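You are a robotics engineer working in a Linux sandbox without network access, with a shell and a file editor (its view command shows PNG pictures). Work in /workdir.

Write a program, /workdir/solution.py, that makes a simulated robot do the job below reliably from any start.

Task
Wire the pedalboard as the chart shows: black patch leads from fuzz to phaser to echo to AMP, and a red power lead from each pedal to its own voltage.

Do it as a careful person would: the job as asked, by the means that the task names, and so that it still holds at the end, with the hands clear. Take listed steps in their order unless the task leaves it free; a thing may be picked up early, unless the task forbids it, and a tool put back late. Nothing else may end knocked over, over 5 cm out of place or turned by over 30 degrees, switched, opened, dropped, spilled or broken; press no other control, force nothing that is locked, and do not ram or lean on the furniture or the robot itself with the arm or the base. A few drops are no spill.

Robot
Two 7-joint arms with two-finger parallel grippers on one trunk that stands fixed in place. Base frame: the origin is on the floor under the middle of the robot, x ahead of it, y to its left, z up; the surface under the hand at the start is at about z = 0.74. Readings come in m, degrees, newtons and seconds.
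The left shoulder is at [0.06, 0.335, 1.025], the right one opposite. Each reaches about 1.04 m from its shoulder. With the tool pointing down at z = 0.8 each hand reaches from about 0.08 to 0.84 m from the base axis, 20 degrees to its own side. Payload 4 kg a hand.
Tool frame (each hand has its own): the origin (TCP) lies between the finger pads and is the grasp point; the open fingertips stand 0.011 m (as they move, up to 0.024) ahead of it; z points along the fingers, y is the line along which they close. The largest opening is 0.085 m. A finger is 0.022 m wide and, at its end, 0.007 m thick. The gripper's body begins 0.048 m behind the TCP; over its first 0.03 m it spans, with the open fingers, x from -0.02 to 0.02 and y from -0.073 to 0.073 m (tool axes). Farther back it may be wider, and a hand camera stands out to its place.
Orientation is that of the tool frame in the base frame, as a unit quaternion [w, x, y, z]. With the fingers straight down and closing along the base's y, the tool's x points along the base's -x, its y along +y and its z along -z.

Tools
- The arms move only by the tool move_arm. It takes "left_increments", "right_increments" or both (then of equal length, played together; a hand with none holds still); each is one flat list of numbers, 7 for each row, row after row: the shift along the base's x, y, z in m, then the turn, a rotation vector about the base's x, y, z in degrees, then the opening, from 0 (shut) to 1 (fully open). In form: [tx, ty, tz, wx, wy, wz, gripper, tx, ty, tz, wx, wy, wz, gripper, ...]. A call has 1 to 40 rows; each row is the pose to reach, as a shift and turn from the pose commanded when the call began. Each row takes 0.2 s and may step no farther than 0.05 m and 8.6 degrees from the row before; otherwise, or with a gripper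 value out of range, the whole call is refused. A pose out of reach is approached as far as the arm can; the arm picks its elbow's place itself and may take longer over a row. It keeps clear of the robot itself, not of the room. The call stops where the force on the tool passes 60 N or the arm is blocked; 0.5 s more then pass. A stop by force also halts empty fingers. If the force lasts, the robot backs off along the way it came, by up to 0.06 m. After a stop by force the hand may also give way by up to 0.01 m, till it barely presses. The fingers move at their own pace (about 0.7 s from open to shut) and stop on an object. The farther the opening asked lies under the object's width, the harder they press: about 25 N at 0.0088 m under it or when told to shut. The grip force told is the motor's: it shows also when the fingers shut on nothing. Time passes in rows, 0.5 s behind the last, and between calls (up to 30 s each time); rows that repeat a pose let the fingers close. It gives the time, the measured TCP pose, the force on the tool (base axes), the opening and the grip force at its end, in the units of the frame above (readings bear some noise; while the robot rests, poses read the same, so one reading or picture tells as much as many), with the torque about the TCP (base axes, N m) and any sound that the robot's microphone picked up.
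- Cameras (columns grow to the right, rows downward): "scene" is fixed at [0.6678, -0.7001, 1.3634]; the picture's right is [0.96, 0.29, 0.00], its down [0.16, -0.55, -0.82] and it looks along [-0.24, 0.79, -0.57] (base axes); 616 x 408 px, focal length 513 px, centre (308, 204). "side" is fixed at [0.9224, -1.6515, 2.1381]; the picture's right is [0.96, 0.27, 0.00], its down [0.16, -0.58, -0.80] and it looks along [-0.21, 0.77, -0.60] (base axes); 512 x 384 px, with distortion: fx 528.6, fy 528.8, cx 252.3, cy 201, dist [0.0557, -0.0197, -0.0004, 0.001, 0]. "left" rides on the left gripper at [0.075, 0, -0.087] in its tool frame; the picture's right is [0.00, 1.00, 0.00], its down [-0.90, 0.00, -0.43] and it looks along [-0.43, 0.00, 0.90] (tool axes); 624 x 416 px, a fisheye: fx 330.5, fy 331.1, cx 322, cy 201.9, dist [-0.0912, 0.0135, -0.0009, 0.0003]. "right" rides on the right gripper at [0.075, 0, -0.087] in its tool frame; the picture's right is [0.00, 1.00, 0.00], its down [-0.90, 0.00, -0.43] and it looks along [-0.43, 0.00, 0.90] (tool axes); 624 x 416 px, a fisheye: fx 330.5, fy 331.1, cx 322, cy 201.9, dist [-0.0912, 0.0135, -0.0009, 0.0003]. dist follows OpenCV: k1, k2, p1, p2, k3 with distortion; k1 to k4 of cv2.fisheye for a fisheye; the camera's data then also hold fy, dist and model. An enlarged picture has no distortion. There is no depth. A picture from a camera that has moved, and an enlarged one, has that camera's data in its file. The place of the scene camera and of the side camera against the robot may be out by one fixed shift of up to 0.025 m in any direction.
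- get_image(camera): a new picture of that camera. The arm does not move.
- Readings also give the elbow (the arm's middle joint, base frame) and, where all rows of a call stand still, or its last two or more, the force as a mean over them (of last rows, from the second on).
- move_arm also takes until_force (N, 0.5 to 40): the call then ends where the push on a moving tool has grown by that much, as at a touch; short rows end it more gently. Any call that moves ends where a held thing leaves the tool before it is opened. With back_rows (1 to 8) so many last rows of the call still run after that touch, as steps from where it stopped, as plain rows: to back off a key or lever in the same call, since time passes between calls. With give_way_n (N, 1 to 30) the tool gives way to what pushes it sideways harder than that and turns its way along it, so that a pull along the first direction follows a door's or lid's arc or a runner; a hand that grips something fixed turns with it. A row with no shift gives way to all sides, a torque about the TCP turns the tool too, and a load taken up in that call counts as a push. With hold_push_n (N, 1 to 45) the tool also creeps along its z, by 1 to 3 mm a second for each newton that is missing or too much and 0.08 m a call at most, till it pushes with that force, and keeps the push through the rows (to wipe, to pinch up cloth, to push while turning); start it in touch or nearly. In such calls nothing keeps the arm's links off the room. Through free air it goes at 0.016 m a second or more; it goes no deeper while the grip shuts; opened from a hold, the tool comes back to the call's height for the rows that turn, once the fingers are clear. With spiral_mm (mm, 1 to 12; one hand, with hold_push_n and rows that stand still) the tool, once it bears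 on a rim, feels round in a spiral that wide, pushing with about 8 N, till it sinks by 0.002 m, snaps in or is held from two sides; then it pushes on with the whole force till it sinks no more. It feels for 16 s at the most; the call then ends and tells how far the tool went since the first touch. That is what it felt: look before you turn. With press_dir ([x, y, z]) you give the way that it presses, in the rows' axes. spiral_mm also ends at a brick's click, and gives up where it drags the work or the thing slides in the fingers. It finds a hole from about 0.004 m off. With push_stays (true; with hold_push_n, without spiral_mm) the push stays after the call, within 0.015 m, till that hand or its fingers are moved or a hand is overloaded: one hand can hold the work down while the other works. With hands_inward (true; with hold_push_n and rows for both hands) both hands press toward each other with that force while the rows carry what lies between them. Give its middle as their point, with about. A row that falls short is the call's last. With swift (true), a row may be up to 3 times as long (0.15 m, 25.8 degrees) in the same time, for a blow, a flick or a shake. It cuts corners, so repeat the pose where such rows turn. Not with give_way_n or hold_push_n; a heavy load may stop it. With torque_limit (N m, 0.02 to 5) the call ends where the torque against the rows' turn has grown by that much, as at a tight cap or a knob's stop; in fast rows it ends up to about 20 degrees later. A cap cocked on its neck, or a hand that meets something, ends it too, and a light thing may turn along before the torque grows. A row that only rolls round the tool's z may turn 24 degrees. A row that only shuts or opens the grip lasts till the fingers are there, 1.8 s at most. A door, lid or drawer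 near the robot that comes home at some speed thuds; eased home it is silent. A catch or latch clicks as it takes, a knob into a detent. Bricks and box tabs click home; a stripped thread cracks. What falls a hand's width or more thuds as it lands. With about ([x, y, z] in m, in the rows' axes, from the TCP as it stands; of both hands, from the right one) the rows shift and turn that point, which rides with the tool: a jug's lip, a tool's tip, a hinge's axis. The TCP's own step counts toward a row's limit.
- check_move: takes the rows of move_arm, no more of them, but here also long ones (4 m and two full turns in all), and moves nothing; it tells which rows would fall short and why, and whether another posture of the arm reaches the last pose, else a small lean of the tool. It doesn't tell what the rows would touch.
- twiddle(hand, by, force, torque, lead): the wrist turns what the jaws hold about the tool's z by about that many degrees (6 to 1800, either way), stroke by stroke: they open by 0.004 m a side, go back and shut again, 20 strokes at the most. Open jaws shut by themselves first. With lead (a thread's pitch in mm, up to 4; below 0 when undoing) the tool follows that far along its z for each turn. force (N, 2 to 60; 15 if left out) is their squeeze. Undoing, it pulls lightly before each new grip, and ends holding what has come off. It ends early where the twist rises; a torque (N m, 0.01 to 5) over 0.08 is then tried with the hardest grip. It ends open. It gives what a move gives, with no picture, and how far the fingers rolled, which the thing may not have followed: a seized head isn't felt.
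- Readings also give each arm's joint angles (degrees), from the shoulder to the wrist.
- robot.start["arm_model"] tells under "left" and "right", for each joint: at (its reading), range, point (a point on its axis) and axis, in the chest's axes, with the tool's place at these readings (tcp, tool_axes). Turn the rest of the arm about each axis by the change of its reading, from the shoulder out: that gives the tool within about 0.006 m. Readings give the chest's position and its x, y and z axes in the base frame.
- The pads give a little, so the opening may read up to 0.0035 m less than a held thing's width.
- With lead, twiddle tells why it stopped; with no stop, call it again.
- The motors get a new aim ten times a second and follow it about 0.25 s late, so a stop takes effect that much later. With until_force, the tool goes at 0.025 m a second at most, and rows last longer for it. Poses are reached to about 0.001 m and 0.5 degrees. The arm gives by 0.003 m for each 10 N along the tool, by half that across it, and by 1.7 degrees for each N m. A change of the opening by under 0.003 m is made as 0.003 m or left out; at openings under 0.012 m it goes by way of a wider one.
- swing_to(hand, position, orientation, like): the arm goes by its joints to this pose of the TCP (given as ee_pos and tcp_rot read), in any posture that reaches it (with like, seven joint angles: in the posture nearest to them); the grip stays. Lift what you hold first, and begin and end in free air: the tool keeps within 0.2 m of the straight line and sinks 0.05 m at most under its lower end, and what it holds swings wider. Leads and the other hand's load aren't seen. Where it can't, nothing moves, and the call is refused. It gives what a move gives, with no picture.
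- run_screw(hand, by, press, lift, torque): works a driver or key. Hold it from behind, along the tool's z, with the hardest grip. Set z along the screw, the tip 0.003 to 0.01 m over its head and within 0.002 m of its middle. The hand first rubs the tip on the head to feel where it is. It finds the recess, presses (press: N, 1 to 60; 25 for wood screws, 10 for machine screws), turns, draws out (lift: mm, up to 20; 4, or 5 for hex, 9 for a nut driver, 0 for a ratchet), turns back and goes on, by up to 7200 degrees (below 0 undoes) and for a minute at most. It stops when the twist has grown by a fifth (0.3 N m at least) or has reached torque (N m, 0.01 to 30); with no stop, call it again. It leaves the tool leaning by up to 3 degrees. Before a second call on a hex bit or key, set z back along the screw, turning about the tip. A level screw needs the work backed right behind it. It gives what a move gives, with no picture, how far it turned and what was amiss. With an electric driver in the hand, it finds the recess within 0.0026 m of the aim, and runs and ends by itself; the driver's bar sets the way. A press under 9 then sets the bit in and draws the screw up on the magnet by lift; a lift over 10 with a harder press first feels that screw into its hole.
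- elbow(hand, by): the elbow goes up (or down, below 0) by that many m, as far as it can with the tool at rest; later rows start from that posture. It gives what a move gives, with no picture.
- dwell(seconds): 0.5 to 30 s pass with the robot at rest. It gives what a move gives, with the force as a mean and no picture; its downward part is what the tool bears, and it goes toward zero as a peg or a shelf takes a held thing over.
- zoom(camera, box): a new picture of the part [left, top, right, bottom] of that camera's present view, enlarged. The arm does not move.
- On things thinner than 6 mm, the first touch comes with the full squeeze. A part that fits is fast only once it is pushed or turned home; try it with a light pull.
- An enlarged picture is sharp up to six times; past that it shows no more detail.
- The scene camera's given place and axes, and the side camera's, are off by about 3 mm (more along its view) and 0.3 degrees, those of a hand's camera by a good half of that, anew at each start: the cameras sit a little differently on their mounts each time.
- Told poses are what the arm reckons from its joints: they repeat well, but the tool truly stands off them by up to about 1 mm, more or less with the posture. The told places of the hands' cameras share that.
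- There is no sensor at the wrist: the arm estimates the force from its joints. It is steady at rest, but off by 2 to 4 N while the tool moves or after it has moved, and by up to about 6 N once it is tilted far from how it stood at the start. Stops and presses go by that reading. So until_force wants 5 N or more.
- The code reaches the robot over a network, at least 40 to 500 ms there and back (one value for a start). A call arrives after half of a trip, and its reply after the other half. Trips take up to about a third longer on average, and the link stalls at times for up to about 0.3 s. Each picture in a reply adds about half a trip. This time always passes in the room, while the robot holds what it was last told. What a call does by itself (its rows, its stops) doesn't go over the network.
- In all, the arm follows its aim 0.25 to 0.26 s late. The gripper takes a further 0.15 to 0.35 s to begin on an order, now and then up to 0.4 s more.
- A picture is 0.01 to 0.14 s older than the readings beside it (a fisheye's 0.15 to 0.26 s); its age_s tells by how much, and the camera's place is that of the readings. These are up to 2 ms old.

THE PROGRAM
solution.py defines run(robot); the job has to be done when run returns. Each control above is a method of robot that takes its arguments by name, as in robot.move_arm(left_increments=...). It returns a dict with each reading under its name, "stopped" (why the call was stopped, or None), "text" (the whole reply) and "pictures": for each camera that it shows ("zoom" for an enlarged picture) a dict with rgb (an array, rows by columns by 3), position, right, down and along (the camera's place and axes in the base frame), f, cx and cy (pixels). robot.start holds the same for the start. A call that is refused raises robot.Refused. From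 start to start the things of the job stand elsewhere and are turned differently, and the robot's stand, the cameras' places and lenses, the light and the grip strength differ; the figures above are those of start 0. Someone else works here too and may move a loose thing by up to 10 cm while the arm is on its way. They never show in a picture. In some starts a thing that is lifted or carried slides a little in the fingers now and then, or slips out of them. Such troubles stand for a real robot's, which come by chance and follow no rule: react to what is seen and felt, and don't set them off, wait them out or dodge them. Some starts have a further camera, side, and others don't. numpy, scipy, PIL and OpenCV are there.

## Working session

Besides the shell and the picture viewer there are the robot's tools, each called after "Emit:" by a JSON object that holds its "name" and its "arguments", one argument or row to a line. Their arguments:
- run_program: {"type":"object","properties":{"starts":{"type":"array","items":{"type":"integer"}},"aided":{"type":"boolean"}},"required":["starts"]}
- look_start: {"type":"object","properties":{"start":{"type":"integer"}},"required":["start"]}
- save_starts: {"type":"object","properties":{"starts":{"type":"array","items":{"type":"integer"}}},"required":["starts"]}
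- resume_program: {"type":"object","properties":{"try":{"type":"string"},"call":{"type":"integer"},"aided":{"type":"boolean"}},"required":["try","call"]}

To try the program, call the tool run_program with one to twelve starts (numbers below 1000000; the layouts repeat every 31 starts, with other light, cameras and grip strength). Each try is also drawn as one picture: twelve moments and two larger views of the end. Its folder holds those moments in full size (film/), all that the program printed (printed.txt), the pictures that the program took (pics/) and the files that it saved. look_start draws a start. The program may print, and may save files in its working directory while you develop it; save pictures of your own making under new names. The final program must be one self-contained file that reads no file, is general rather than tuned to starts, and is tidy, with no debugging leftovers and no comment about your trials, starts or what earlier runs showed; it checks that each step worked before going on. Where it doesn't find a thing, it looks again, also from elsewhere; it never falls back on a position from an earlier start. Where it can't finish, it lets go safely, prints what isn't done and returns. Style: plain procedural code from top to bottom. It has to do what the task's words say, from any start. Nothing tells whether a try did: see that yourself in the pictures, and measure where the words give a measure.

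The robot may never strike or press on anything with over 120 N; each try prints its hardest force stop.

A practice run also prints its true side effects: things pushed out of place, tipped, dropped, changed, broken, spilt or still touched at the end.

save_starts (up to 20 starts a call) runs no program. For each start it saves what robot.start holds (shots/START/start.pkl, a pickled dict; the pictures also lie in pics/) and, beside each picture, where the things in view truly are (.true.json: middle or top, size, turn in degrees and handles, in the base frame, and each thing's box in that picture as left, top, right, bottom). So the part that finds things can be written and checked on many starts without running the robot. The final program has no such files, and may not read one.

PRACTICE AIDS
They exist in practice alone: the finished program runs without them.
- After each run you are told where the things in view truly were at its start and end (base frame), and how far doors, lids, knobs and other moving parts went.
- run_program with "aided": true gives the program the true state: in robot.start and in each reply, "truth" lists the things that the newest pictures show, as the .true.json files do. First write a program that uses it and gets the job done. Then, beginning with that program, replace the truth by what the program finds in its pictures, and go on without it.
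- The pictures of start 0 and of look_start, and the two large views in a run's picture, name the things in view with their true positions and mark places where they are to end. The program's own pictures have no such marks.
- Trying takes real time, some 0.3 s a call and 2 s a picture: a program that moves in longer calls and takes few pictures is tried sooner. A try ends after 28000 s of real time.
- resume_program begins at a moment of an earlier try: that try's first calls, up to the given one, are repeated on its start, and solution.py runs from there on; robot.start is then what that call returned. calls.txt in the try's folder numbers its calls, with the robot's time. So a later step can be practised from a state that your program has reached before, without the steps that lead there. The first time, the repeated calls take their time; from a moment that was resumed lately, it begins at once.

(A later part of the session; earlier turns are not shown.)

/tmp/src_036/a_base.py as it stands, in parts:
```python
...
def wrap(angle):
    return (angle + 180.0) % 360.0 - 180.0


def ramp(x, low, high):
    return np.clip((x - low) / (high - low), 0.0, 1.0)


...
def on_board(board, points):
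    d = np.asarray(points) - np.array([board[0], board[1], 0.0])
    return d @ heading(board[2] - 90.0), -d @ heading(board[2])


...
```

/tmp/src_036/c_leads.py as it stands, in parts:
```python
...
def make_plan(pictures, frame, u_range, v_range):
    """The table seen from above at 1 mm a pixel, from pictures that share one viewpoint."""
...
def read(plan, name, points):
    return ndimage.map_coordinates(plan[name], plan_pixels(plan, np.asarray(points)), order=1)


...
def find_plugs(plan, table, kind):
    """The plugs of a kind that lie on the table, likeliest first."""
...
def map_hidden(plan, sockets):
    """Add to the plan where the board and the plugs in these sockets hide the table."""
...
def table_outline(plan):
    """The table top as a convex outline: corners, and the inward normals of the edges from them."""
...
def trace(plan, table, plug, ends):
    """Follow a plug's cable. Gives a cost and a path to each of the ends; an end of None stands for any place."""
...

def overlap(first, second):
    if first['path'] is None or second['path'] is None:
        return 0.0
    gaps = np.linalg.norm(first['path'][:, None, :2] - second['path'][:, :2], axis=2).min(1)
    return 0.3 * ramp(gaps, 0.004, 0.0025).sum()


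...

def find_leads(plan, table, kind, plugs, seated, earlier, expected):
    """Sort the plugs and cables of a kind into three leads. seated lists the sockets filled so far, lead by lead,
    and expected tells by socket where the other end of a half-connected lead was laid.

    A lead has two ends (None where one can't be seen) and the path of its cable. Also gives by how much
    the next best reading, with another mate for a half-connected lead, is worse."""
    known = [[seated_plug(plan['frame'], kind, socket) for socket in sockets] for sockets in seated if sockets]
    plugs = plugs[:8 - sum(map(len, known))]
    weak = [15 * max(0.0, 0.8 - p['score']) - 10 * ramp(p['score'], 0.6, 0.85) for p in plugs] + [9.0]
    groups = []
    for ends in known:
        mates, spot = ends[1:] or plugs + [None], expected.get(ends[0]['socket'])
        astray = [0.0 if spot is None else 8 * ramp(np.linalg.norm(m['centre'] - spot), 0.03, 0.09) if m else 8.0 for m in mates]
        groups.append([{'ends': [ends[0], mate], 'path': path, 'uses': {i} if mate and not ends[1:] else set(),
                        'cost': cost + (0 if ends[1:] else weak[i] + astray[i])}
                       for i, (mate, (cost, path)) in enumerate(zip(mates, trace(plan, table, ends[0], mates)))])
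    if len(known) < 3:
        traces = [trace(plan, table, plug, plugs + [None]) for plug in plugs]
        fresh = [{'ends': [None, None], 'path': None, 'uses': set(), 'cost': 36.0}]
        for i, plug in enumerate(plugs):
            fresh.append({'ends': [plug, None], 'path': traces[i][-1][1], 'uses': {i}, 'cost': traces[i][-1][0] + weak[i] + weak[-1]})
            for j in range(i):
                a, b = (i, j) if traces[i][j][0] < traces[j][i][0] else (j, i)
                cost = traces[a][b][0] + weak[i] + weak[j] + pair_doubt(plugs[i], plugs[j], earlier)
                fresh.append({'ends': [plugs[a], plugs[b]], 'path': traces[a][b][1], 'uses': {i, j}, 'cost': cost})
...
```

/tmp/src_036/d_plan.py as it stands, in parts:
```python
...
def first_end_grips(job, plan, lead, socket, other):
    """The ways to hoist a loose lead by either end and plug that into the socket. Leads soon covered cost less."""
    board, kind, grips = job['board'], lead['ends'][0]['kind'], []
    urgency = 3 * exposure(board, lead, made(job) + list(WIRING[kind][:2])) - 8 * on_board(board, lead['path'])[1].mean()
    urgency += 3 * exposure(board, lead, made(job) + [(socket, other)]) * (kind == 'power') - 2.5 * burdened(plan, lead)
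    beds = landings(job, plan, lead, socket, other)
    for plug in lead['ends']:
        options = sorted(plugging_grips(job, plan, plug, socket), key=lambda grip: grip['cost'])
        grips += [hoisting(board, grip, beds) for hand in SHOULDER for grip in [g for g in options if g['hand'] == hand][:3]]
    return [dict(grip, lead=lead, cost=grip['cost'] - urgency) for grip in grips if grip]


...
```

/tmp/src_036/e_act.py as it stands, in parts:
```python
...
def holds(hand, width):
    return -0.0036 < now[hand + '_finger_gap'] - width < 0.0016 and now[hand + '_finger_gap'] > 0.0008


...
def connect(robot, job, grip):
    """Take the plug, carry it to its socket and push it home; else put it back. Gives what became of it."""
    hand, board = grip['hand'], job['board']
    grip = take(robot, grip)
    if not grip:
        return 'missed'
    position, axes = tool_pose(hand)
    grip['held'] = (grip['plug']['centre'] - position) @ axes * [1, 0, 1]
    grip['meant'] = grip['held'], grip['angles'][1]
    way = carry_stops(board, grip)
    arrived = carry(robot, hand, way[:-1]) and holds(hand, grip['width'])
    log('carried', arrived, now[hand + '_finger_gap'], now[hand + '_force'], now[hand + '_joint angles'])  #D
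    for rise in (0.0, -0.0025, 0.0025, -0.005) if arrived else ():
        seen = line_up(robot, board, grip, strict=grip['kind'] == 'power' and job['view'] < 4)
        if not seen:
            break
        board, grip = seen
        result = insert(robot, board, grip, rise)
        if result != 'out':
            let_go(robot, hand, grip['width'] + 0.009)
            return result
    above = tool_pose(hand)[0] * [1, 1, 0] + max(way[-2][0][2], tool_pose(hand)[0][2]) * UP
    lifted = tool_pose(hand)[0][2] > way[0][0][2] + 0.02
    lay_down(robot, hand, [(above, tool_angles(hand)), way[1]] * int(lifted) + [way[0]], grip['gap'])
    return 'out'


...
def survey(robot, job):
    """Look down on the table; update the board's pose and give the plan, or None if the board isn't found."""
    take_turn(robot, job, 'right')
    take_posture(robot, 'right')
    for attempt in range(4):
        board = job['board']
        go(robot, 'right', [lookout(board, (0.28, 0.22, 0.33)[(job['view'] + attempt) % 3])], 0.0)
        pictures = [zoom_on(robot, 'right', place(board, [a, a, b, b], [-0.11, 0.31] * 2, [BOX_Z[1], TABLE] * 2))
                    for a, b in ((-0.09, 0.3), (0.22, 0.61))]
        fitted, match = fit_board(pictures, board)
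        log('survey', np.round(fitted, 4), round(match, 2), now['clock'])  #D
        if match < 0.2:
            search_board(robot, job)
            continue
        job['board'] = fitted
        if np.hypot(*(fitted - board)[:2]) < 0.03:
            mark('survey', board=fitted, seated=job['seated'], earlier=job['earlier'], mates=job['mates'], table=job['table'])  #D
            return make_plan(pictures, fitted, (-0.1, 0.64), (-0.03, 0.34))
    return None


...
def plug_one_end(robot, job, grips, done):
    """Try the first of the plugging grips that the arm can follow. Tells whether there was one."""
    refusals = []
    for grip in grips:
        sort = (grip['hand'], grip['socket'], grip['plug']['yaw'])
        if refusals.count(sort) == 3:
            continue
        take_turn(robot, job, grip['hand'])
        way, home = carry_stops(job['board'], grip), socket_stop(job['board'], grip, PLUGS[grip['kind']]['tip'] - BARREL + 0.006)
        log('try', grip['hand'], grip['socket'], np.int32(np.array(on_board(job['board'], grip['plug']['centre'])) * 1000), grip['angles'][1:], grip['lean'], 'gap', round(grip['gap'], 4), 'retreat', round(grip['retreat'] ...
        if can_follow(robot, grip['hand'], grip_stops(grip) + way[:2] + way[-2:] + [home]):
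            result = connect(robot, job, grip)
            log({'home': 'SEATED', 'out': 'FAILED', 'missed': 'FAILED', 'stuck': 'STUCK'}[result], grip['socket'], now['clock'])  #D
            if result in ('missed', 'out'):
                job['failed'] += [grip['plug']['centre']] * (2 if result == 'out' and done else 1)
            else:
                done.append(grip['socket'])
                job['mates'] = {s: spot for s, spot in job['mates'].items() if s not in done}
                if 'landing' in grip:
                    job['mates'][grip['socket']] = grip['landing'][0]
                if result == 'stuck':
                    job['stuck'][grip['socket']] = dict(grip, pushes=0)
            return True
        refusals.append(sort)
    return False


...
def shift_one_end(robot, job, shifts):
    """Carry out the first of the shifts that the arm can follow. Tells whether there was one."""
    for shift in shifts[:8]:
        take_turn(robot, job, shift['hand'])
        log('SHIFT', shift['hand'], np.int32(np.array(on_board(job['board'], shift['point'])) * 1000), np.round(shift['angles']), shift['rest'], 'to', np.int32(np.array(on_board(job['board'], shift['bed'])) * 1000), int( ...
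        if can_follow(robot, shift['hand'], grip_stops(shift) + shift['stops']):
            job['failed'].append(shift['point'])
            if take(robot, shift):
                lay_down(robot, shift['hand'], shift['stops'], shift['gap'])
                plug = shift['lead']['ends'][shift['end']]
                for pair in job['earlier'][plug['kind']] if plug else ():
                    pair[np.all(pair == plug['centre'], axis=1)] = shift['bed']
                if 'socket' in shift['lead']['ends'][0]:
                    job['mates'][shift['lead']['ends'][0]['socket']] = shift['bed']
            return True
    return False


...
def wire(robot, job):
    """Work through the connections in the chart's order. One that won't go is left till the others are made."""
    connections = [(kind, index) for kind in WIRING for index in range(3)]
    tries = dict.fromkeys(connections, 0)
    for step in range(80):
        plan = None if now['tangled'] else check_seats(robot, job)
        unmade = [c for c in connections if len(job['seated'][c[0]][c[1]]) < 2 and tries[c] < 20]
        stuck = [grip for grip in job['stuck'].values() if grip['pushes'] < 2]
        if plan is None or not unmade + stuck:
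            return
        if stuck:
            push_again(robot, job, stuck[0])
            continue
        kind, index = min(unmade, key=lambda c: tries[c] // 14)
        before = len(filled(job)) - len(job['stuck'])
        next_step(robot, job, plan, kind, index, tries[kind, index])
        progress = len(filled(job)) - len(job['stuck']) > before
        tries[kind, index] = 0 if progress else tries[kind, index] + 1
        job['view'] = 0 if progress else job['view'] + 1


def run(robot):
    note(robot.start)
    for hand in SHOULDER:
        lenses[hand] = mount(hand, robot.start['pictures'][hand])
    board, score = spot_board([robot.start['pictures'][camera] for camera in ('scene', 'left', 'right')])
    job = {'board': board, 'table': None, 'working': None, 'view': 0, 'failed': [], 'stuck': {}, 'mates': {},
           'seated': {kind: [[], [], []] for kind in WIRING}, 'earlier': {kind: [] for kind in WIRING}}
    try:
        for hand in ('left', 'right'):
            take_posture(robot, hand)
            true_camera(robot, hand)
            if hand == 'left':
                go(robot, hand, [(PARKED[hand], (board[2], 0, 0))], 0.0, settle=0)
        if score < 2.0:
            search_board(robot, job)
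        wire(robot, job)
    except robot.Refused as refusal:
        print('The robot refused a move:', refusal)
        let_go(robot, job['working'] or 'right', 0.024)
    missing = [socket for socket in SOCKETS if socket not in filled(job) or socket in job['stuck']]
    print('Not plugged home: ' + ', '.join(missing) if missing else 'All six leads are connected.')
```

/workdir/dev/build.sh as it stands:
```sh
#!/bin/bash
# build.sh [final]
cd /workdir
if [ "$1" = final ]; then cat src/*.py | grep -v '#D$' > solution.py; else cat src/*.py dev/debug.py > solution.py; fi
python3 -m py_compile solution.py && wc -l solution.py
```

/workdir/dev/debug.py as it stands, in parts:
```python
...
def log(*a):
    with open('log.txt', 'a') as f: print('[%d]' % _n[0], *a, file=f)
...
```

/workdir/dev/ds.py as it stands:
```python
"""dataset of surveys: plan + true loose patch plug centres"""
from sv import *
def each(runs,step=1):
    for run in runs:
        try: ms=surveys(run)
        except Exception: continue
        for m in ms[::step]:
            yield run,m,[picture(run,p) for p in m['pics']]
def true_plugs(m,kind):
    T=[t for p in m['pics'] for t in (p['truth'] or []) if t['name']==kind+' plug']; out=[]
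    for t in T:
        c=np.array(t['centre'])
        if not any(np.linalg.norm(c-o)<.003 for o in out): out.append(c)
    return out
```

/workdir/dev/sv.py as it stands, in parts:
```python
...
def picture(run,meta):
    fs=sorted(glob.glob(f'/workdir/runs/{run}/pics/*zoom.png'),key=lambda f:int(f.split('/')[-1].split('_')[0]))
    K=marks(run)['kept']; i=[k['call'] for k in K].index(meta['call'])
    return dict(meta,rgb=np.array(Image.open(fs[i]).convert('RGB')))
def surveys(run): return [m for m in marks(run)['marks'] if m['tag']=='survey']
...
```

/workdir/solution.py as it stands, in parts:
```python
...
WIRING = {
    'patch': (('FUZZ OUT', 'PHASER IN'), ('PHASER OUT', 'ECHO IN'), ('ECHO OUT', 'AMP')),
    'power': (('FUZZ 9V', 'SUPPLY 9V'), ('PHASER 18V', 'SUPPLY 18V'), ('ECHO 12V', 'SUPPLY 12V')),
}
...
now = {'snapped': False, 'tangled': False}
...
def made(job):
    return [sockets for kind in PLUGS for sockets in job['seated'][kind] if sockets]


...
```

```bash
cd /workdir; python - <<'EOF'
import re
p='src/c_leads.py'; s=open(p).read()
old=s[s.index("def overlap(first, second):"):s.index("def overlap(first, second):")]
s=s.replace('''def overlap(first, second):''','''def trace_both_ways(plan, table, plug, ends):
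    """Like trace, but each cable is also followed back from its end, in case a sharp curl hid it from the plug's side."""
    found = trace(plan, table, plug, ends)
    for i, end in enumerate(ends):
        if end and found[i][0] > 4.0:
            cost, path = trace(plan, table, end, [plug])[0]
            found[i] = min(found[i], (cost, path[::-1]), key=lambda option: option[0])
    return found


def overlap(first, second):''')
s=s.replace('''def find_leads(plan, table, kind, plugs, seated, earlier, expected):
    """Sort the plugs and cables of a kind into three leads. seated lists the sockets filled so far, lead by lead,
    and expected tells by socket where the other end of a half-connected lead was laid.
''','''def mate_doubt(plug, hoist):
    """The other plug of a hoisted lead lies near its bed, and is none of those that have lain still since before."""
    if not (plug and hoist):
        return 8.0 if hoist else 0.0
    unmoved = [ramp(np.linalg.norm(plug['centre'] - other['centre']), 0.012, 0.005) * ramp(abs(wrap(plug['yaw'] - other['yaw'])), 25.0, 12.0)
               for other in hoist['before'] if other['kind'] == plug['kind']]
    return 8 * ramp(np.linalg.norm(plug['centre'] - hoist['bed']), 0.03, 0.09) + 20 * max(unmoved, default=0.0)


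def find_leads(plan, table, kind, plugs, seated, earlier, hoists):
    """Sort the plugs and cables of a kind into three leads. seated lists the sockets filled so far, lead by lead,
    and hoists tells by socket how the other end of a half-connected lead was laid.
''')
s=s.replace('''        mates, spot = ends[1:] or plugs + [None], expected.get(ends[0]['socket'])
        astray = [0.0 if spot is None else 8 * ramp(np.linalg.norm(m['centre'] - spot), 0.03, 0.09) if m else 8.0 for m in mates]
        groups.append([{'ends': [ends[0], mate], 'path': path, 'uses': {i} if mate and not ends[1:] else set(),
                        'cost': cost + (0 if ends[1:] else weak[i] + astray[i])}
                       for i, (mate, (cost, path)) in enumerate(zip(mates, trace(plan, table, ends[0], mates)))])
''','''        mates, hoist = ends[1:] or plugs + [None], hoists.get(ends[0]['socket'])
        groups.append([{'ends': [ends[0], mate], 'path': path, 'uses': {i} if mate and not ends[1:] else set(),
                        'cost': cost + (0 if ends[1:] else weak[i] + mate_doubt(mate, hoist))}
                       for i, (mate, (cost, path)) in enumerate(zip(mates, trace_both_ways(plan, table, ends[0], mates)))])
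''')
open(p,'w').write(s)
p='src/d_plan.py'; s=open(p).read()
s=s.replace("return [dict(grip, lead=lead, cost=grip['cost'] - urgency) for grip in grips if grip]","return [dict(grip, lead=lead, before=plan['plugs'], cost=grip['cost'] - urgency) for grip in grips if grip]")
open(p,'w').write(s)
p='src/e_act.py'; s=open(p).read()
s=s.replace("""                job['mates'] = {s: spot for s, spot in job['mates'].items() if s not in done}
                if 'landing' in grip:
                    job['mates'][grip['socket']] = grip['landing'][0]
""","""                if 'landing' in grip:
                    job['hoists'][grip['socket']] = {'bed': grip['landing'][0], 'before': grip['before']}
""")
s=s.replace("""                if 'socket' in shift['lead']['ends'][0]:
                    job['mates'][shift['lead']['ends'][0]['socket']] = shift['bed']
""","""                if shift['lead']['ends'][0].get('socket') in job['hoists']:
                    job['hoists'][shift['lead']['ends'][0]['socket']]['bed'] = shift['bed']
""")
s=s.replace("job['mates']","job['hoists']").replace("'mates': {}","'hoists': {}").replace("mates=job['hoists']","hoists=job['hoists']")
open(p,'w').write(s)
EOF
grep -n "mates\|hoists" src/e_act.py; cat dev/ld.py | head -40
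```

```text
299:            mark('survey', board=fitted, seated=job['seated'], earlier=job['earlier'], hoists=job['hoists'], table=job['table'])  #D
320:        job['hoists'].pop(socket, None)
331:        found[kind] = find_leads(plan, job['table'], kind, seen, job['seated'][kind], job['earlier'][kind], job['hoists'])
359:                    job['hoists'][grip['socket']] = {'bed': grip['landing'][0], 'before': grip['before']}
391:                if shift['lead']['ends'][0].get('socket') in job['hoists']:
392:                    job['hoists'][shift['lead']['ends'][0]['socket']]['bed'] = shift['bed']
479:    job = {'board': board, 'table': None, 'working': None, 'view': 0, 'failed': [], 'stuck': {}, 'hoists': {},
import json,glob,sys,os,numpy as np,cv2,types
from PIL import Image
sys.path.insert(0,'/workdir/dev')
from mont import mont
def load(f):
    p=json.load(open(f[:-4]+'.json')); p['rgb']=np.array(Image.open(f).convert('RGB')); return p
def pics(run,pat='*zoom'): return [load(f) for f in sorted(glob.glob(f'/workdir/runs/{run}/pics/{pat}.png'))]
def lib():
    m=types.ModuleType('S'); m.log=lambda *a:None; m.mark=lambda *a,**k:None; exec(compile(''.join(open(f).read() for f in sorted(glob.glob('/workdir/src/*.py'))),'sol','exec'),m.__dict__); return m
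def draw(S,P,plan,leads=(),table=None,extra=(),scale=1):
    h,w=plan['seen'].shape; v,u=np.mgrid[0:h,0:w]*0.001
    G=S.place(plan['frame'],u+plan['corner'][0],v+plan['corner'][1],S.TABLE+.005); im=np.zeros((h,w,3),np.uint8)
    for p in P:
        a=S.sample(p,p['rgb'],G); m=a.min(2)>0; im[m]=a[m]
    im=cv2.resize(im,None,fx=scale,fy=scale)
    px=lambda X:np.int32(S.plan_pixels(plan,np.array(X))[::-1].T*scale+.5)
    if table: cv2.polylines(im,[px(table[0]+[0,0,S.TABLE])],True,(255,255,255))
    for k,l in enumerate(leads):
        c=[(0,255,0),(0,255,255),(255,255,0)][k%3]
        if l['path'] is not None: cv2.polylines(im,[px(l['path'])],False,c)
        for e in l['ends']:
            if e: a,b=px([e['centre'],e['centre']+.03*S.heading(e['yaw'])]); cv2.circle(im,a,3,c); cv2.line(im,a,b,c)
    for X in extra: cv2.circle(im,px([X])[0],5,(255,0,255),2)
    return im
```

```bash
cd /workdir/dev; cat > mates.py <<'EOF'
from ds import *
import re
S=lib(); S.log=lambda *a:None
for run in sorted(os.path.basename(r) for pat in sys.argv[1:] for r in glob.glob('/workdir/runs/'+pat)):
    ms=surveys(run); log=open(f'/workdir/runs/{run}/log.txt').read(); out=[]; t=time.time()
    def look(m,k):
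        P=[picture(run,p) for p in m['pics']]; plan=S.make_plan(P,m['board'],(-0.1,0.64),(-0.03,0.34)); tab=m['table'] or S.table_outline(plan)
        S.map_hidden(plan,[s for k in S.PLUGS for l in m['seated'][k] for s in l]); return plan,tab,S.find_plugs(plan,tab,k)
    for a,m in zip(ms,ms[1:]):
        for k in S.PLUGS:
            for i in range(3):
                if len(m['seated'][k][i])==1 and not a['seated'][k][i]:
                    so=m['seated'][k][i][0]; before=[p for p in look(a,k)[2] if p['score']>0.55]
                    plan,tab,pl=look(m,k); bed=m['mates'][so] if 'mates' in m else m['hoists'][so]['bed']
                    L,mg=S.find_leads(plan,tab,k,pl,m['seated'][k],m['earlier'][k],{so:dict(bed=bed,before=before)})
                    l=next(l for l in L if l['ends'][0] and l['ends'][0].get('socket')==so); e=l['ends'][1]
                    uv=e and np.int32(np.array(S.on_board(m['board'],e['centre']))*1000).tolist()
                    o=re.search(r'\[%d\] leads (.*)'%m['call'],log); o=o and re.search(r"'%s', (\([^)]*\)|None)\]\).* (\S+)$"%so,o.group(1))
                    ouv=o and eval(o.group(1)); same=(uv is None and ouv is None) or (uv and ouv and np.hypot(uv[0]-ouv[0],uv[1]-ouv[1])<5)
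                    out.append('%d:%.0f/%s%s%s'%(m['call'],mg,o and '%.0f'%float(o.group(2)),'(c%.0f)'%l['cost'] if l['cost']>5 else '','' if same else ' DIFF %s %s'%(uv,ouv)))
    print(run,*out,'%.0fs'%(time.time()-t),flush=True)
EOF
(python mates.py '036*' '033*' > /tmp/m1.txt 2>&1 &) ; timeout 570 python mates.py '035*' '034*' > /tmp/m2.txt 2>&1; cat /tmp/m1.txt /tmp/m2.txt
```

```text
033_start33 52:27/6 124:23/24 197:21/21 261:62/42 314:78/58 369:50/50 37s
033_start36 54:31/11 129:78/58 239:34/41 307:57/52 369:70/50 425:50/50 34s
033_start39 56:34/14 142:49/49 240:50/50 317:53/53 377:54/54 442:50/50 35s
033_start40 55:30/9 145:30/30 236:47/47 302:60/53 360:77/57 416:50/50 34s
033_start47 57:49/49 139:69/49 234:24/24 303:78/58 368:69/48 443:50/50 31s
033_start66 60:34/30 138:73/53 240:48/48 310:51/51 371:43/23 456:50/50 33s
036_start3100 57:34/33 147:29/29 236:50/50 302:73/53 357:61/54 410:50/50 32s
036_start3103 59:35/15 140:76/56 224:34/40 297:77/57 360:56/36(c21) 442:50/50 28s
036_start3104 57:43/23 141:69/49 244:49/49 322:51/51 382:44/24 462:50/50 29s
036_start3105 55:30/13 DIFF [179, 105] (215, 148, -91, 0.93) 164:26/27 449:23/13 21s
036_start3107 59:62/42 151:66/46 241:50/50 307:60/44 361:76/56 416:50/50 30s
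036_start3110 65:40/20 166:64/44(c6) 286:27/39 374:58/38 459:72/52 529:50/50 31s
036_start3112 56:29/8 146:69/49 222:36/37 291:74/54 352:76/58 424:50/50(c14) 34s
036_start3114 55:33/21 132:76/56 226:20/20 298:77/57 355:78/58 408:50/50 32s
036_start3119 58:22/16 166:37/37(c7) 258:50/50 324:53/33 383:63/42 454:50/50 32s
036_start3120 57:37/27 148:75/55 242:50/50 326:78/58 384:76/56 438:50/50 35s
036_start3121 57:42/22 135:75/55 243:50/50 310:51/49 366:33/35 475:50/50 35s
034_start1246 58:27/17(c10) 138:70/49 222:34/34 290:67/46 366:73/53 424:50/50 35s
034_start1251 54:18/18 131:24/24(c6) 206:37/37(c5) 272:72/52 330:33/32 383:50/50 35s
034_start1252 54:32/12 146:27/27 224:43/42 292:76/56 347:26/26(c19) 430:50/50 36s
034_start1253 53:24/26 128:59/39(c9) 205:41/41 272:66/45 339:72/52 397:50/50 34s
034_start1255 54:41/21 142:67/47 219:43/42 283:36/36 339:64/44 397:50/50 33s
034_start1257 53:40/20 126:70/50 202:50/50 270:78/58 327:72/52 380:50/50 31s
034_start1258 58:48/38 152:50/50 242:51/51 316:78/58 381:75/55 442:43/43 34s
034_start1259 57:23/15 168:31/31(c9) 268:50/50 334:49/33(c16) 402:50/50 473:50/50 31s
034_start1260 52:30/26 127:71/51 227:50/50 290:73/57 345:60/40 527:50/50 32s
034_start1262 55:31/11 133:45/45 226:30/30 298:48/48 360:53/33 415:50/50 33s
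034_start1263 59:39/24 155:66/46(c5) 251:50/50(c6) 321:70/55 387:41/22 472:50/50 32s
034_start1267 58:38/24 155:73/55 239:50/50 312:72/52 374:60/40(c7) 452:50/50 30s
035_start2015 54:56/39 146:74/54 260:9/2(c16) 350:76/56 409:75/55 463:50/50 34s
035_start2016 54:24/17 129:76/56 205:47/47 273:77/57 327:25/25 381:50/50 35s
035_start2018 84:25/9 222:51/51 333:49/49 406:78/58 471:76/55 529:50/50 35s
035_start2028 57:37/18 140:45/45 215:50/50 280:76/56 339:54/44(c5) 393:50/50 33s
```

```bash
cd /workdir; python - <<'EOF'
p='src/e_act.py'; s=open(p).read()
s=s.replace("""    log('carried', arrived, now[hand + '_finger_gap'], now[hand + '_force'], now[hand + '_joint angles'])  #D
""","""    log('carried', arrived, now[hand + '_finger_gap'], now[hand + '_force'], now[hand + '_joint angles'])  #D
    if now['stopped'] and holds(hand, grip['width']):
        job['snags'].append(grip['socket'])
""")
s=s.replace('''    """Work through the connections in the chart's order. One that won't go is left till the others are made."""
''','''    """Work through the connections in the chart's order. One that won't go is left till the others are made;
    one whose leads keep snagging is given up, as pulling on would drag the board."""
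''')
s=s.replace("""        unmade = [c for c in connections if len(job['seated'][c[0]][c[1]]) < 2 and tries[c] < 20]
""","""        unmade = [(kind, index) for kind, index in connections if len(job['seated'][kind][index]) < 2
                  and tries[kind, index] < 20 and sum(map(job['snags'].count, WIRING[kind][index])) < 3]
""")
s=s.replace("'failed': [], 'stuck': {}, 'hoists': {},","'failed': [], 'snags': [], 'stuck': {}, 'hoists': {},")
open(p,'w').write(s)
EOF
cat src/b_board.py; dev/build.sh final; awk '{n=length($0); if(n>120)a++; if(n>130)b++; if(n>140)c++} END{print a,b,c}' solution.py; python -m pyflakes solution.py 2>&1 | head; python -m pycodestyle --version; python -m black --version; dev/build.sh
```

```text
# ---------------------------------------------------------------- the board

def pedal_colours(rgb):
    """How red (fuzz), yellow (phaser) and blue (echo) each pixel is."""
    c = cv2.GaussianBlur(np.float32(rgb), (0, 0), 1.0)
    r, g, b = np.moveaxis(c / (c.sum(2, keepdims=True) + 30), 2, 0)
    red = ramp(r - g, 0.15, 0.28) * ramp(g - b, 0.14, 0.08)
    yellow = ramp(g - b, 0.12, 0.22) * ramp(r - g, -0.03, 0.02) * ramp(r - g, 0.24, 0.17)
    blue = ramp(b - r, 0.12, 0.2) * ramp(g - r, 0.06, 0.12)
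    return np.float32(np.dstack([red, yellow, blue]))


def spot_board(pictures):
    """Search the whole workspace for the three pedals in their row; gives the board and a score."""
    cell = 0.008
    y, x = np.mgrid[-0.9:0.9:cell, -0.2:1.4:cell]
    grid = np.dstack([x, y, np.full_like(x, BOX_Z[1])])
    plan = sum(sample(p, pedal_colours(p['rgb']), grid) for p in pictures)
    dy, dx = np.mgrid[-36:37, -36:37] * cell
    best = (-1.0, None)
    for yaw in np.arange(-180.0, 180.0, 3.0):
        u, v = on_board((0, 0, yaw), np.dstack([dx, dy, 0 * dx]))
        score = 0
        for k, middle in enumerate(PEDALS):
            far = np.maximum(abs(u + 0.234 - middle), abs(v))
            top, around = far < 0.047, (far > 0.06) & (far < 0.085) & (v < 0.05)
            kernel = np.float32(top / top.sum() - 0.5 * around / around.sum())
            score = score + np.sqrt(np.maximum(cv2.filter2D(plan[..., k], -1, kernel, borderType=cv2.BORDER_CONSTANT), 0))
        at = np.unravel_index(score.argmax(), score.shape)
        if score[at] > best[0]:
            best = (score[at], np.array([*place((x[at], y[at], yaw), -0.234, 0.05, 0)[:2], yaw]))
    return best[1], best[0]


def outline_match(board, views, reach):
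    """How well each pedal's outline follows the edge of its colour, from 0 to 1."""
    scores = np.zeros(3)
    for k, middle in enumerate(PEDALS):
        u, v, z = np.meshgrid([middle - 0.0495, middle + 0.0495], [-0.0995, -0.0005], BOX_Z)
        corners = place(board, u.ravel(), v.ravel(), z.ravel())
        total, count = 0.0, 0.0
        for picture, colours in views:
            hull = cv2.convexHull(np.float32(project(picture, corners)))[:, 0]
            edges = np.roll(hull, -1, 0) - hull
            lengths = np.linalg.norm(edges, axis=1) + 1e-6
            inward = edges[:, ::-1] * [-1, 1] / lengths[:, None] * reach
            along = hull[:, None] + edges[:, None] * np.linspace(0.1, 0.9, 14)[:, None]
            inner, outer = (ndimage.map_coordinates(colours[k], (along + side * inward[:, None]).T[::-1], order=1, cval=np.nan)
                            for side in (1, -1))
            total += np.nansum((inner - outer) * lengths)
            count += np.sum(np.isfinite(inner - outer) * lengths)
        scores[k] = total / max(count, 2000.0)
    return scores


def fit_board(pictures, board):
    """Refine the board's pose on the pedals' outlines; gives it with the worst pedal's match."""
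    colours = [pedal_colours(p['rgb']) for p in pictures]
    for reach, move in ((20.0, 0.02), (7.0, 0.006), (2.5, 0.002)):
        views = [(p, [cv2.GaussianBlur(c[..., k], (0, 0), reach * 0.7) for k in range(3)]) for p, c in zip(pictures, colours)]
        simplex = np.vstack([board, board + np.diag([move, move, 200 * move])])
        board = optimize.minimize(lambda b: -outline_match(b, views, reach).sum(), board, method='Nelder-Mead',
                                  options=dict(initial_simplex=simplex, maxfev=110, xatol=1e-4, fatol=1e-4)).x
    return board, outline_match(board, views, 5.0).min()


def lookout(board, u):
    """A pose of the right hand from which its camera sees the table in front of the board."""
    options = []
    for v in np.arange(0.14, 0.36, 0.03):
        angles = (board[2], np.degrees(np.arctan2(v, 0.44)) - 29.5, 0.0)
        axes = attitude(*angles)
        position = place(board, u, v, TABLE + 0.44) - axes @ CAMERA
        options.append((min(reach_margin('right', position, axes), 0.06) - 0.1 * v, position, angles))
    return max(options, key=lambda option: option[0])[1:]

1501 solution.py
48 21 6
python3.13: No module named pyflakes
1563 solution.py
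python3.13: No module named pycodestyle
python3.13: No module named black
```

```bash
cd /workdir; for f in src/*.py; do grep -v '#D$' $f | awk -v f=$f 'length($0)>125{print f": "length($0)": "$0}'; done; cat > dev/lint.py <<'EOF'
import ast,sys,builtins,collections
src=open('/workdir/solution.py').read(); T=ast.parse(src)
loads=collections.Counter(n.id for n in ast.walk(T) if isinstance(n,ast.Name) and isinstance(n.ctx,ast.Load))
top=set()
for n in T.body:
    if isinstance(n,ast.FunctionDef): top.add(n.name)
    elif isinstance(n,ast.Assign): top|={m.id for t in n.targets for m in ast.walk(t) if isinstance(m,ast.Name)}
    elif isinstance(n,(ast.Import,ast.ImportFrom)): top|={(a.asname or a.name) for a in n.names}
print('unused top',[t for t in top if not loads[t] and t!='run'])
for f in T.body:
    if isinstance(f,ast.FunctionDef):
        st={n.id for n in ast.walk(f) if isinstance(n,ast.Name) and isinstance(n.ctx,ast.Store)}|{a.arg for n in ast.walk(f) if isinstance(n,ast.arguments) for a in n.args+([n.vararg] if n.vararg else [])+([n.kwarg] if n.kwarg else [])}|{n.name for n in ast.walk(f) if isinstance(n,(ast.FunctionDef,ast.ExceptHandler)) and n is not f and n.name}
        ld={n.id for n in ast.walk(f) if isinstance(n,ast.Name) and isinstance(n.ctx,ast.Load)}
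        u=st-ld-{'_'}; m=ld-st-top-set(dir(builtins)); sh=st&top
        if u or m or sh: print(f.name,'unused',u,'undefined',m,'shadows',sh)
EOF
dev/build.sh final; python dev/lint.py; dev/build.sh
```

```text
src/b_board.py: 127:             inner, outer = (ndimage.map_coordinates(colours[k], (along + side * inward[:, None]).T[::-1], order=1, cval=np.nan)
src/b_board.py: 126:         views = [(p, [cv2.GaussianBlur(c[..., k], (0, 0), reach * 0.7) for k in range(3)]) for p, c in zip(pictures, colours)]
src/c_leads.py: 128:     return {'patch': ramp(dip, 0.25, 0.65), 'power': red, 'bare': np.float32(grey | green), 'light': c[..., 1] / ground[..., 1]}
src/c_leads.py: 132:     dull = ramp(mean('light', pin, (-8, 8)) - mean('light', pin, (-2, 0, 2)), 0.04, 0.2) * (1 - mean('patch', (50, 54), (-3, 0, 3)))
src/c_leads.py: 136:     plugs = [p for p in plugs if p['score'] > 0.4 and within(table, p['centre']) > -0.015 and read(plan, 'hidden', [p['centre']]) < 0.5]
src/c_leads.py: 131:         cells = np.int64(np.round(np.c_[points[order, :2] / 0.002, yaws[order] % 360 / 10] / grain) * grain) @ [1 << 24, 1 << 8, 1]
src/c_leads.py: 141:     unmoved = [ramp(np.linalg.norm(plug['centre'] - other['centre']), 0.012, 0.005) * ramp(abs(wrap(plug['yaw'] - other['yaw'])), 25.0, 12.0)
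src/c_leads.py: 134:             fresh.append({'ends': [plug, None], 'path': traces[i][-1][1], 'uses': {i}, 'cost': traces[i][-1][0] + weak[i] + weak[-1]})
src/c_leads.py: 126:                     for cost, leads in readings for lead in group if not any(lead['uses'] & other['uses'] for other in leads)]
src/d_plan.py: 127:     for back, height in ((0.0, HOIST), (0.0, shape['hang'] - 0.005), (0.48, shape['hang'] - 0.04), (0.8, 0.215), (1.0, 0.145)):
src/d_plan.py: 133:         if not grip or board_room(job, carry_stops(board, dict(grip, lean=0))[0][0], attitude(*grip['angles']), grip['gap']) < 0.002:
src/d_plan.py: 132:     return np.max([ramp(clear_of(board, connections, centres), 0.04, 0.02), ramp(clear_of(board, connections, fronts), 0.03, 0.012),
src/d_plan.py: 143:     cost = 5 * ramp(room.min(0), 0.016, 0.0) + 5 * ramp(room, 0.03, 0.0).mean(0) + 12 * ramp(clear_of(board, connections, centres), 0.04, 0.02)
src/d_plan.py: 134:     cost += 10 * ramp(within(job['table'], bed).min(0), 0.04, 0.0) + 10 * ramp(v.min(0), 0.075, 0.03) + 4 * ramp(u.max(0), 0.51, 0.53)
src/d_plan.py: 134:     u, v, turn = (g.ravel() for g in np.meshgrid(np.arange(-0.03, 0.53, 0.01), np.arange(0.07, 0.26, 0.01), np.arange(-135, 136, 15)))
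src/d_plan.py: 141:     cost += 4 * ramp(strain[near], 0.06, 0.13) + 2 * ramp(abs(turn[near]), 90, 135) + 2 * ramp(within(job['table'], bends[near]), 0.0, -0.05)
src/d_plan.py: 135:     return any(np.linalg.norm(lead['path'] - plug['centre'], axis=1).min() < 0.015 for plug in plan['plugs'] if not is_end(plug, lead))
src/d_plan.py: 135:             points.append((path[k] * [1, 1, 0] + (TABLE + 0.002) * UP, bearing(path[k - 2] - path[k + 2]), rest, PLUGS[kind]['cable']))
src/d_plan.py: 130:     others = np.vstack([np.zeros((1, 3))] + [other['path'] for other in leads if other is not lead and other['path'] is not None])
src/d_plan.py: 135:             grip = dict(common, angles=(0, pitch, roll), ahead=-FINGERTIP * np.sin(np.radians(pitch)), width=width, rest=rest, yaw=yaw,
src/d_plan.py: 132:                         point=point, turn=turn, floor=0.0005 if thick and not roll else -0.0007, plug=plug if rest < TAIL else None)
src/d_plan.py: 133:         if min(board_room(job, p, attitude(*a), grip['gap']) for p, a in stops) > 0.002 and worst_reach(grip['hand'], stops) > 0.006:
src/e_act.py: 141:         if go(robot, hand, [(position * [1, 1, 0] + max(position[2], TABLE + 0.2) * UP, angles)], gap, step=0.02, settle=0, until_force=9.0):
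src/e_act.py: 168:         outline = [rim(along, radius, sides) - rim(along - 0.0015, radius + 0.0006, sides) for along, radius in ((-0.0243, 0.0026), (-0.021, 0.0033), (-0.0145, 0.005))]
src/e_act.py: 126:     found = dict(grip, held=(centres[best] - position) @ axes * [1, 0, 1], angles=(grip['angles'][0], pitch + dip[best], 0.0))
src/e_act.py: 130:         if not (-10 < grip['angles'][1] < 46 and go(robot, hand, [viewing_stop(board, grip)], 0.0, step=0.012, until_force=SNAG)):
src/e_act.py: 129:         grip = take_grip(dict(grip, plug=seen), seen['centre'] - grip['rest'] * heading(seen['yaw']), seen['yaw'] + grip['turn'])
src/e_act.py: 129:         way, home = carry_stops(job['board'], grip), socket_stop(job['board'], grip, PLUGS[grip['kind']]['tip'] - BARREL + 0.006)
src/e_act.py: 135:     grips = sorted((grip for lead, end in ends for grip in shifting_grips(job, plan, lead, end, leads)), key=lambda grip: grip['cost'])
src/e_act.py: 145:     if go(robot, hand, [socket_stop(board, grip, depth - 0.034, rise) for rise in (0.10, 0.05)], 0.022) and push_home(robot, board, grip, depth):
src/e_act.py: 138:         grips = [grip for lead in loose(leads) for order in (sockets, sockets[::-1]) for grip in first_end_grips(job, plan, lead, *order)]
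1501 solution.py
unused top []
line_up unused {'look'} undefined set() shadows set()
check_seats unused {'look'} undefined set() shadows set()
wire unused {'step'} undefined set() shadows set()
1563 solution.py
```

```bash
cd /workdir; cp -r src /tmp/src_037pre; for f in src/*.py; do grep -v '#D$' $f | awk -v f=$f 'length($0)>120 && length($0)<=125{print f": "length($0)": "$0}'; done
```

```text
src/a_base.py: 122:     yaw, roll, pitch = Rotation.from_matrix(tool_pose(hand)[1] @ np.diag([-1.0, 1.0, -1.0])).as_euler('ZXY', degrees=True)
src/b_board.py: 122:             score = score + np.sqrt(np.maximum(cv2.filter2D(plan[..., k], -1, kernel, borderType=cv2.BORDER_CONSTANT), 0))
src/c_leads.py: 122:         rgb = cv2.remap(picture['rgb'], pixels[..., 0], pixels[..., 1], cv2.INTER_LINEAR, borderMode=cv2.BORDER_REPLICATE)
src/c_leads.py: 125:     return {'kind': kind, 'centre': place(board, SOCKETS[socket], BARREL + 0.001, JACK_Z), 'yaw': board[2], 'socket': socket}
src/c_leads.py: 121:     u, v = np.meshgrid(SOCKETS[socket] + np.arange(-0.006, 0.0061, 0.001), np.arange(0.022, 0.048, 0.002), indexing='ij')
src/c_leads.py: 124:     points, yaws, costs = (plug['centre'] - TAIL * heading(plug['yaw']))[None], np.array([plug['yaw'] + 180.0]), np.zeros(1)
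src/c_leads.py: 124:         costs = costs[parents] + 1.0 - seen + np.where(beyond > 0, 0.25, 0.5) * np.minimum((turn / 25) ** 2, abs(turn) / 25)
src/c_leads.py: 122:     """Like trace, but each cable is also followed back from its end, in case a sharp curl hid it from the plug's side."""
src/c_leads.py: 123:                        for i, (mate, (cost, path)) in enumerate(zip(mates, trace_both_ways(plan, table, ends[0], mates)))])
src/d_plan.py: 121:     along, across = (g.reshape(-1, 1, 1) for g in np.meshgrid((-0.025, -0.012, 0.0, 0.012, 0.025), (-0.012, 0.0, 0.012)))
src/d_plan.py: 121:     spans = {hand: np.linalg.norm((centres - 0.04 * heading(yaws) - SHOULDER[hand])[:, :2], axis=1) for hand in SHOULDER}
src/d_plan.py: 121:     urgency = 3 * exposure(board, lead, made(job) + list(WIRING[kind][:2])) - 8 * on_board(board, lead['path'])[1].mean()
src/d_plan.py: 125:         grips += [hoisting(board, grip, beds) for hand in SHOULDER for grip in [g for g in options if g['hand'] == hand][:3]]
src/e_act.py: 124:         turn = np.clip(Rotation.from_matrix(axes @ tool_pose(hand)[1].T).as_rotvec(degrees=True), -0.7, 0.7) * (force > 4.0)
src/e_act.py: 122:         found[kind] = find_leads(plan, job['table'], kind, seen, job['seated'][kind], job['earlier'][kind], job['hoists'])
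src/e_act.py: 124:         grips = [] if unsure and attempt < 4 else plugging_grips(job, plan, lead['ends'][1], sockets[sockets[0] == done[0]])
src/e_act.py: 123:     job = {'board': board, 'table': None, 'working': None, 'view': 0, 'failed': [], 'snags': [], 'stuck': {}, 'hoists': {},
```

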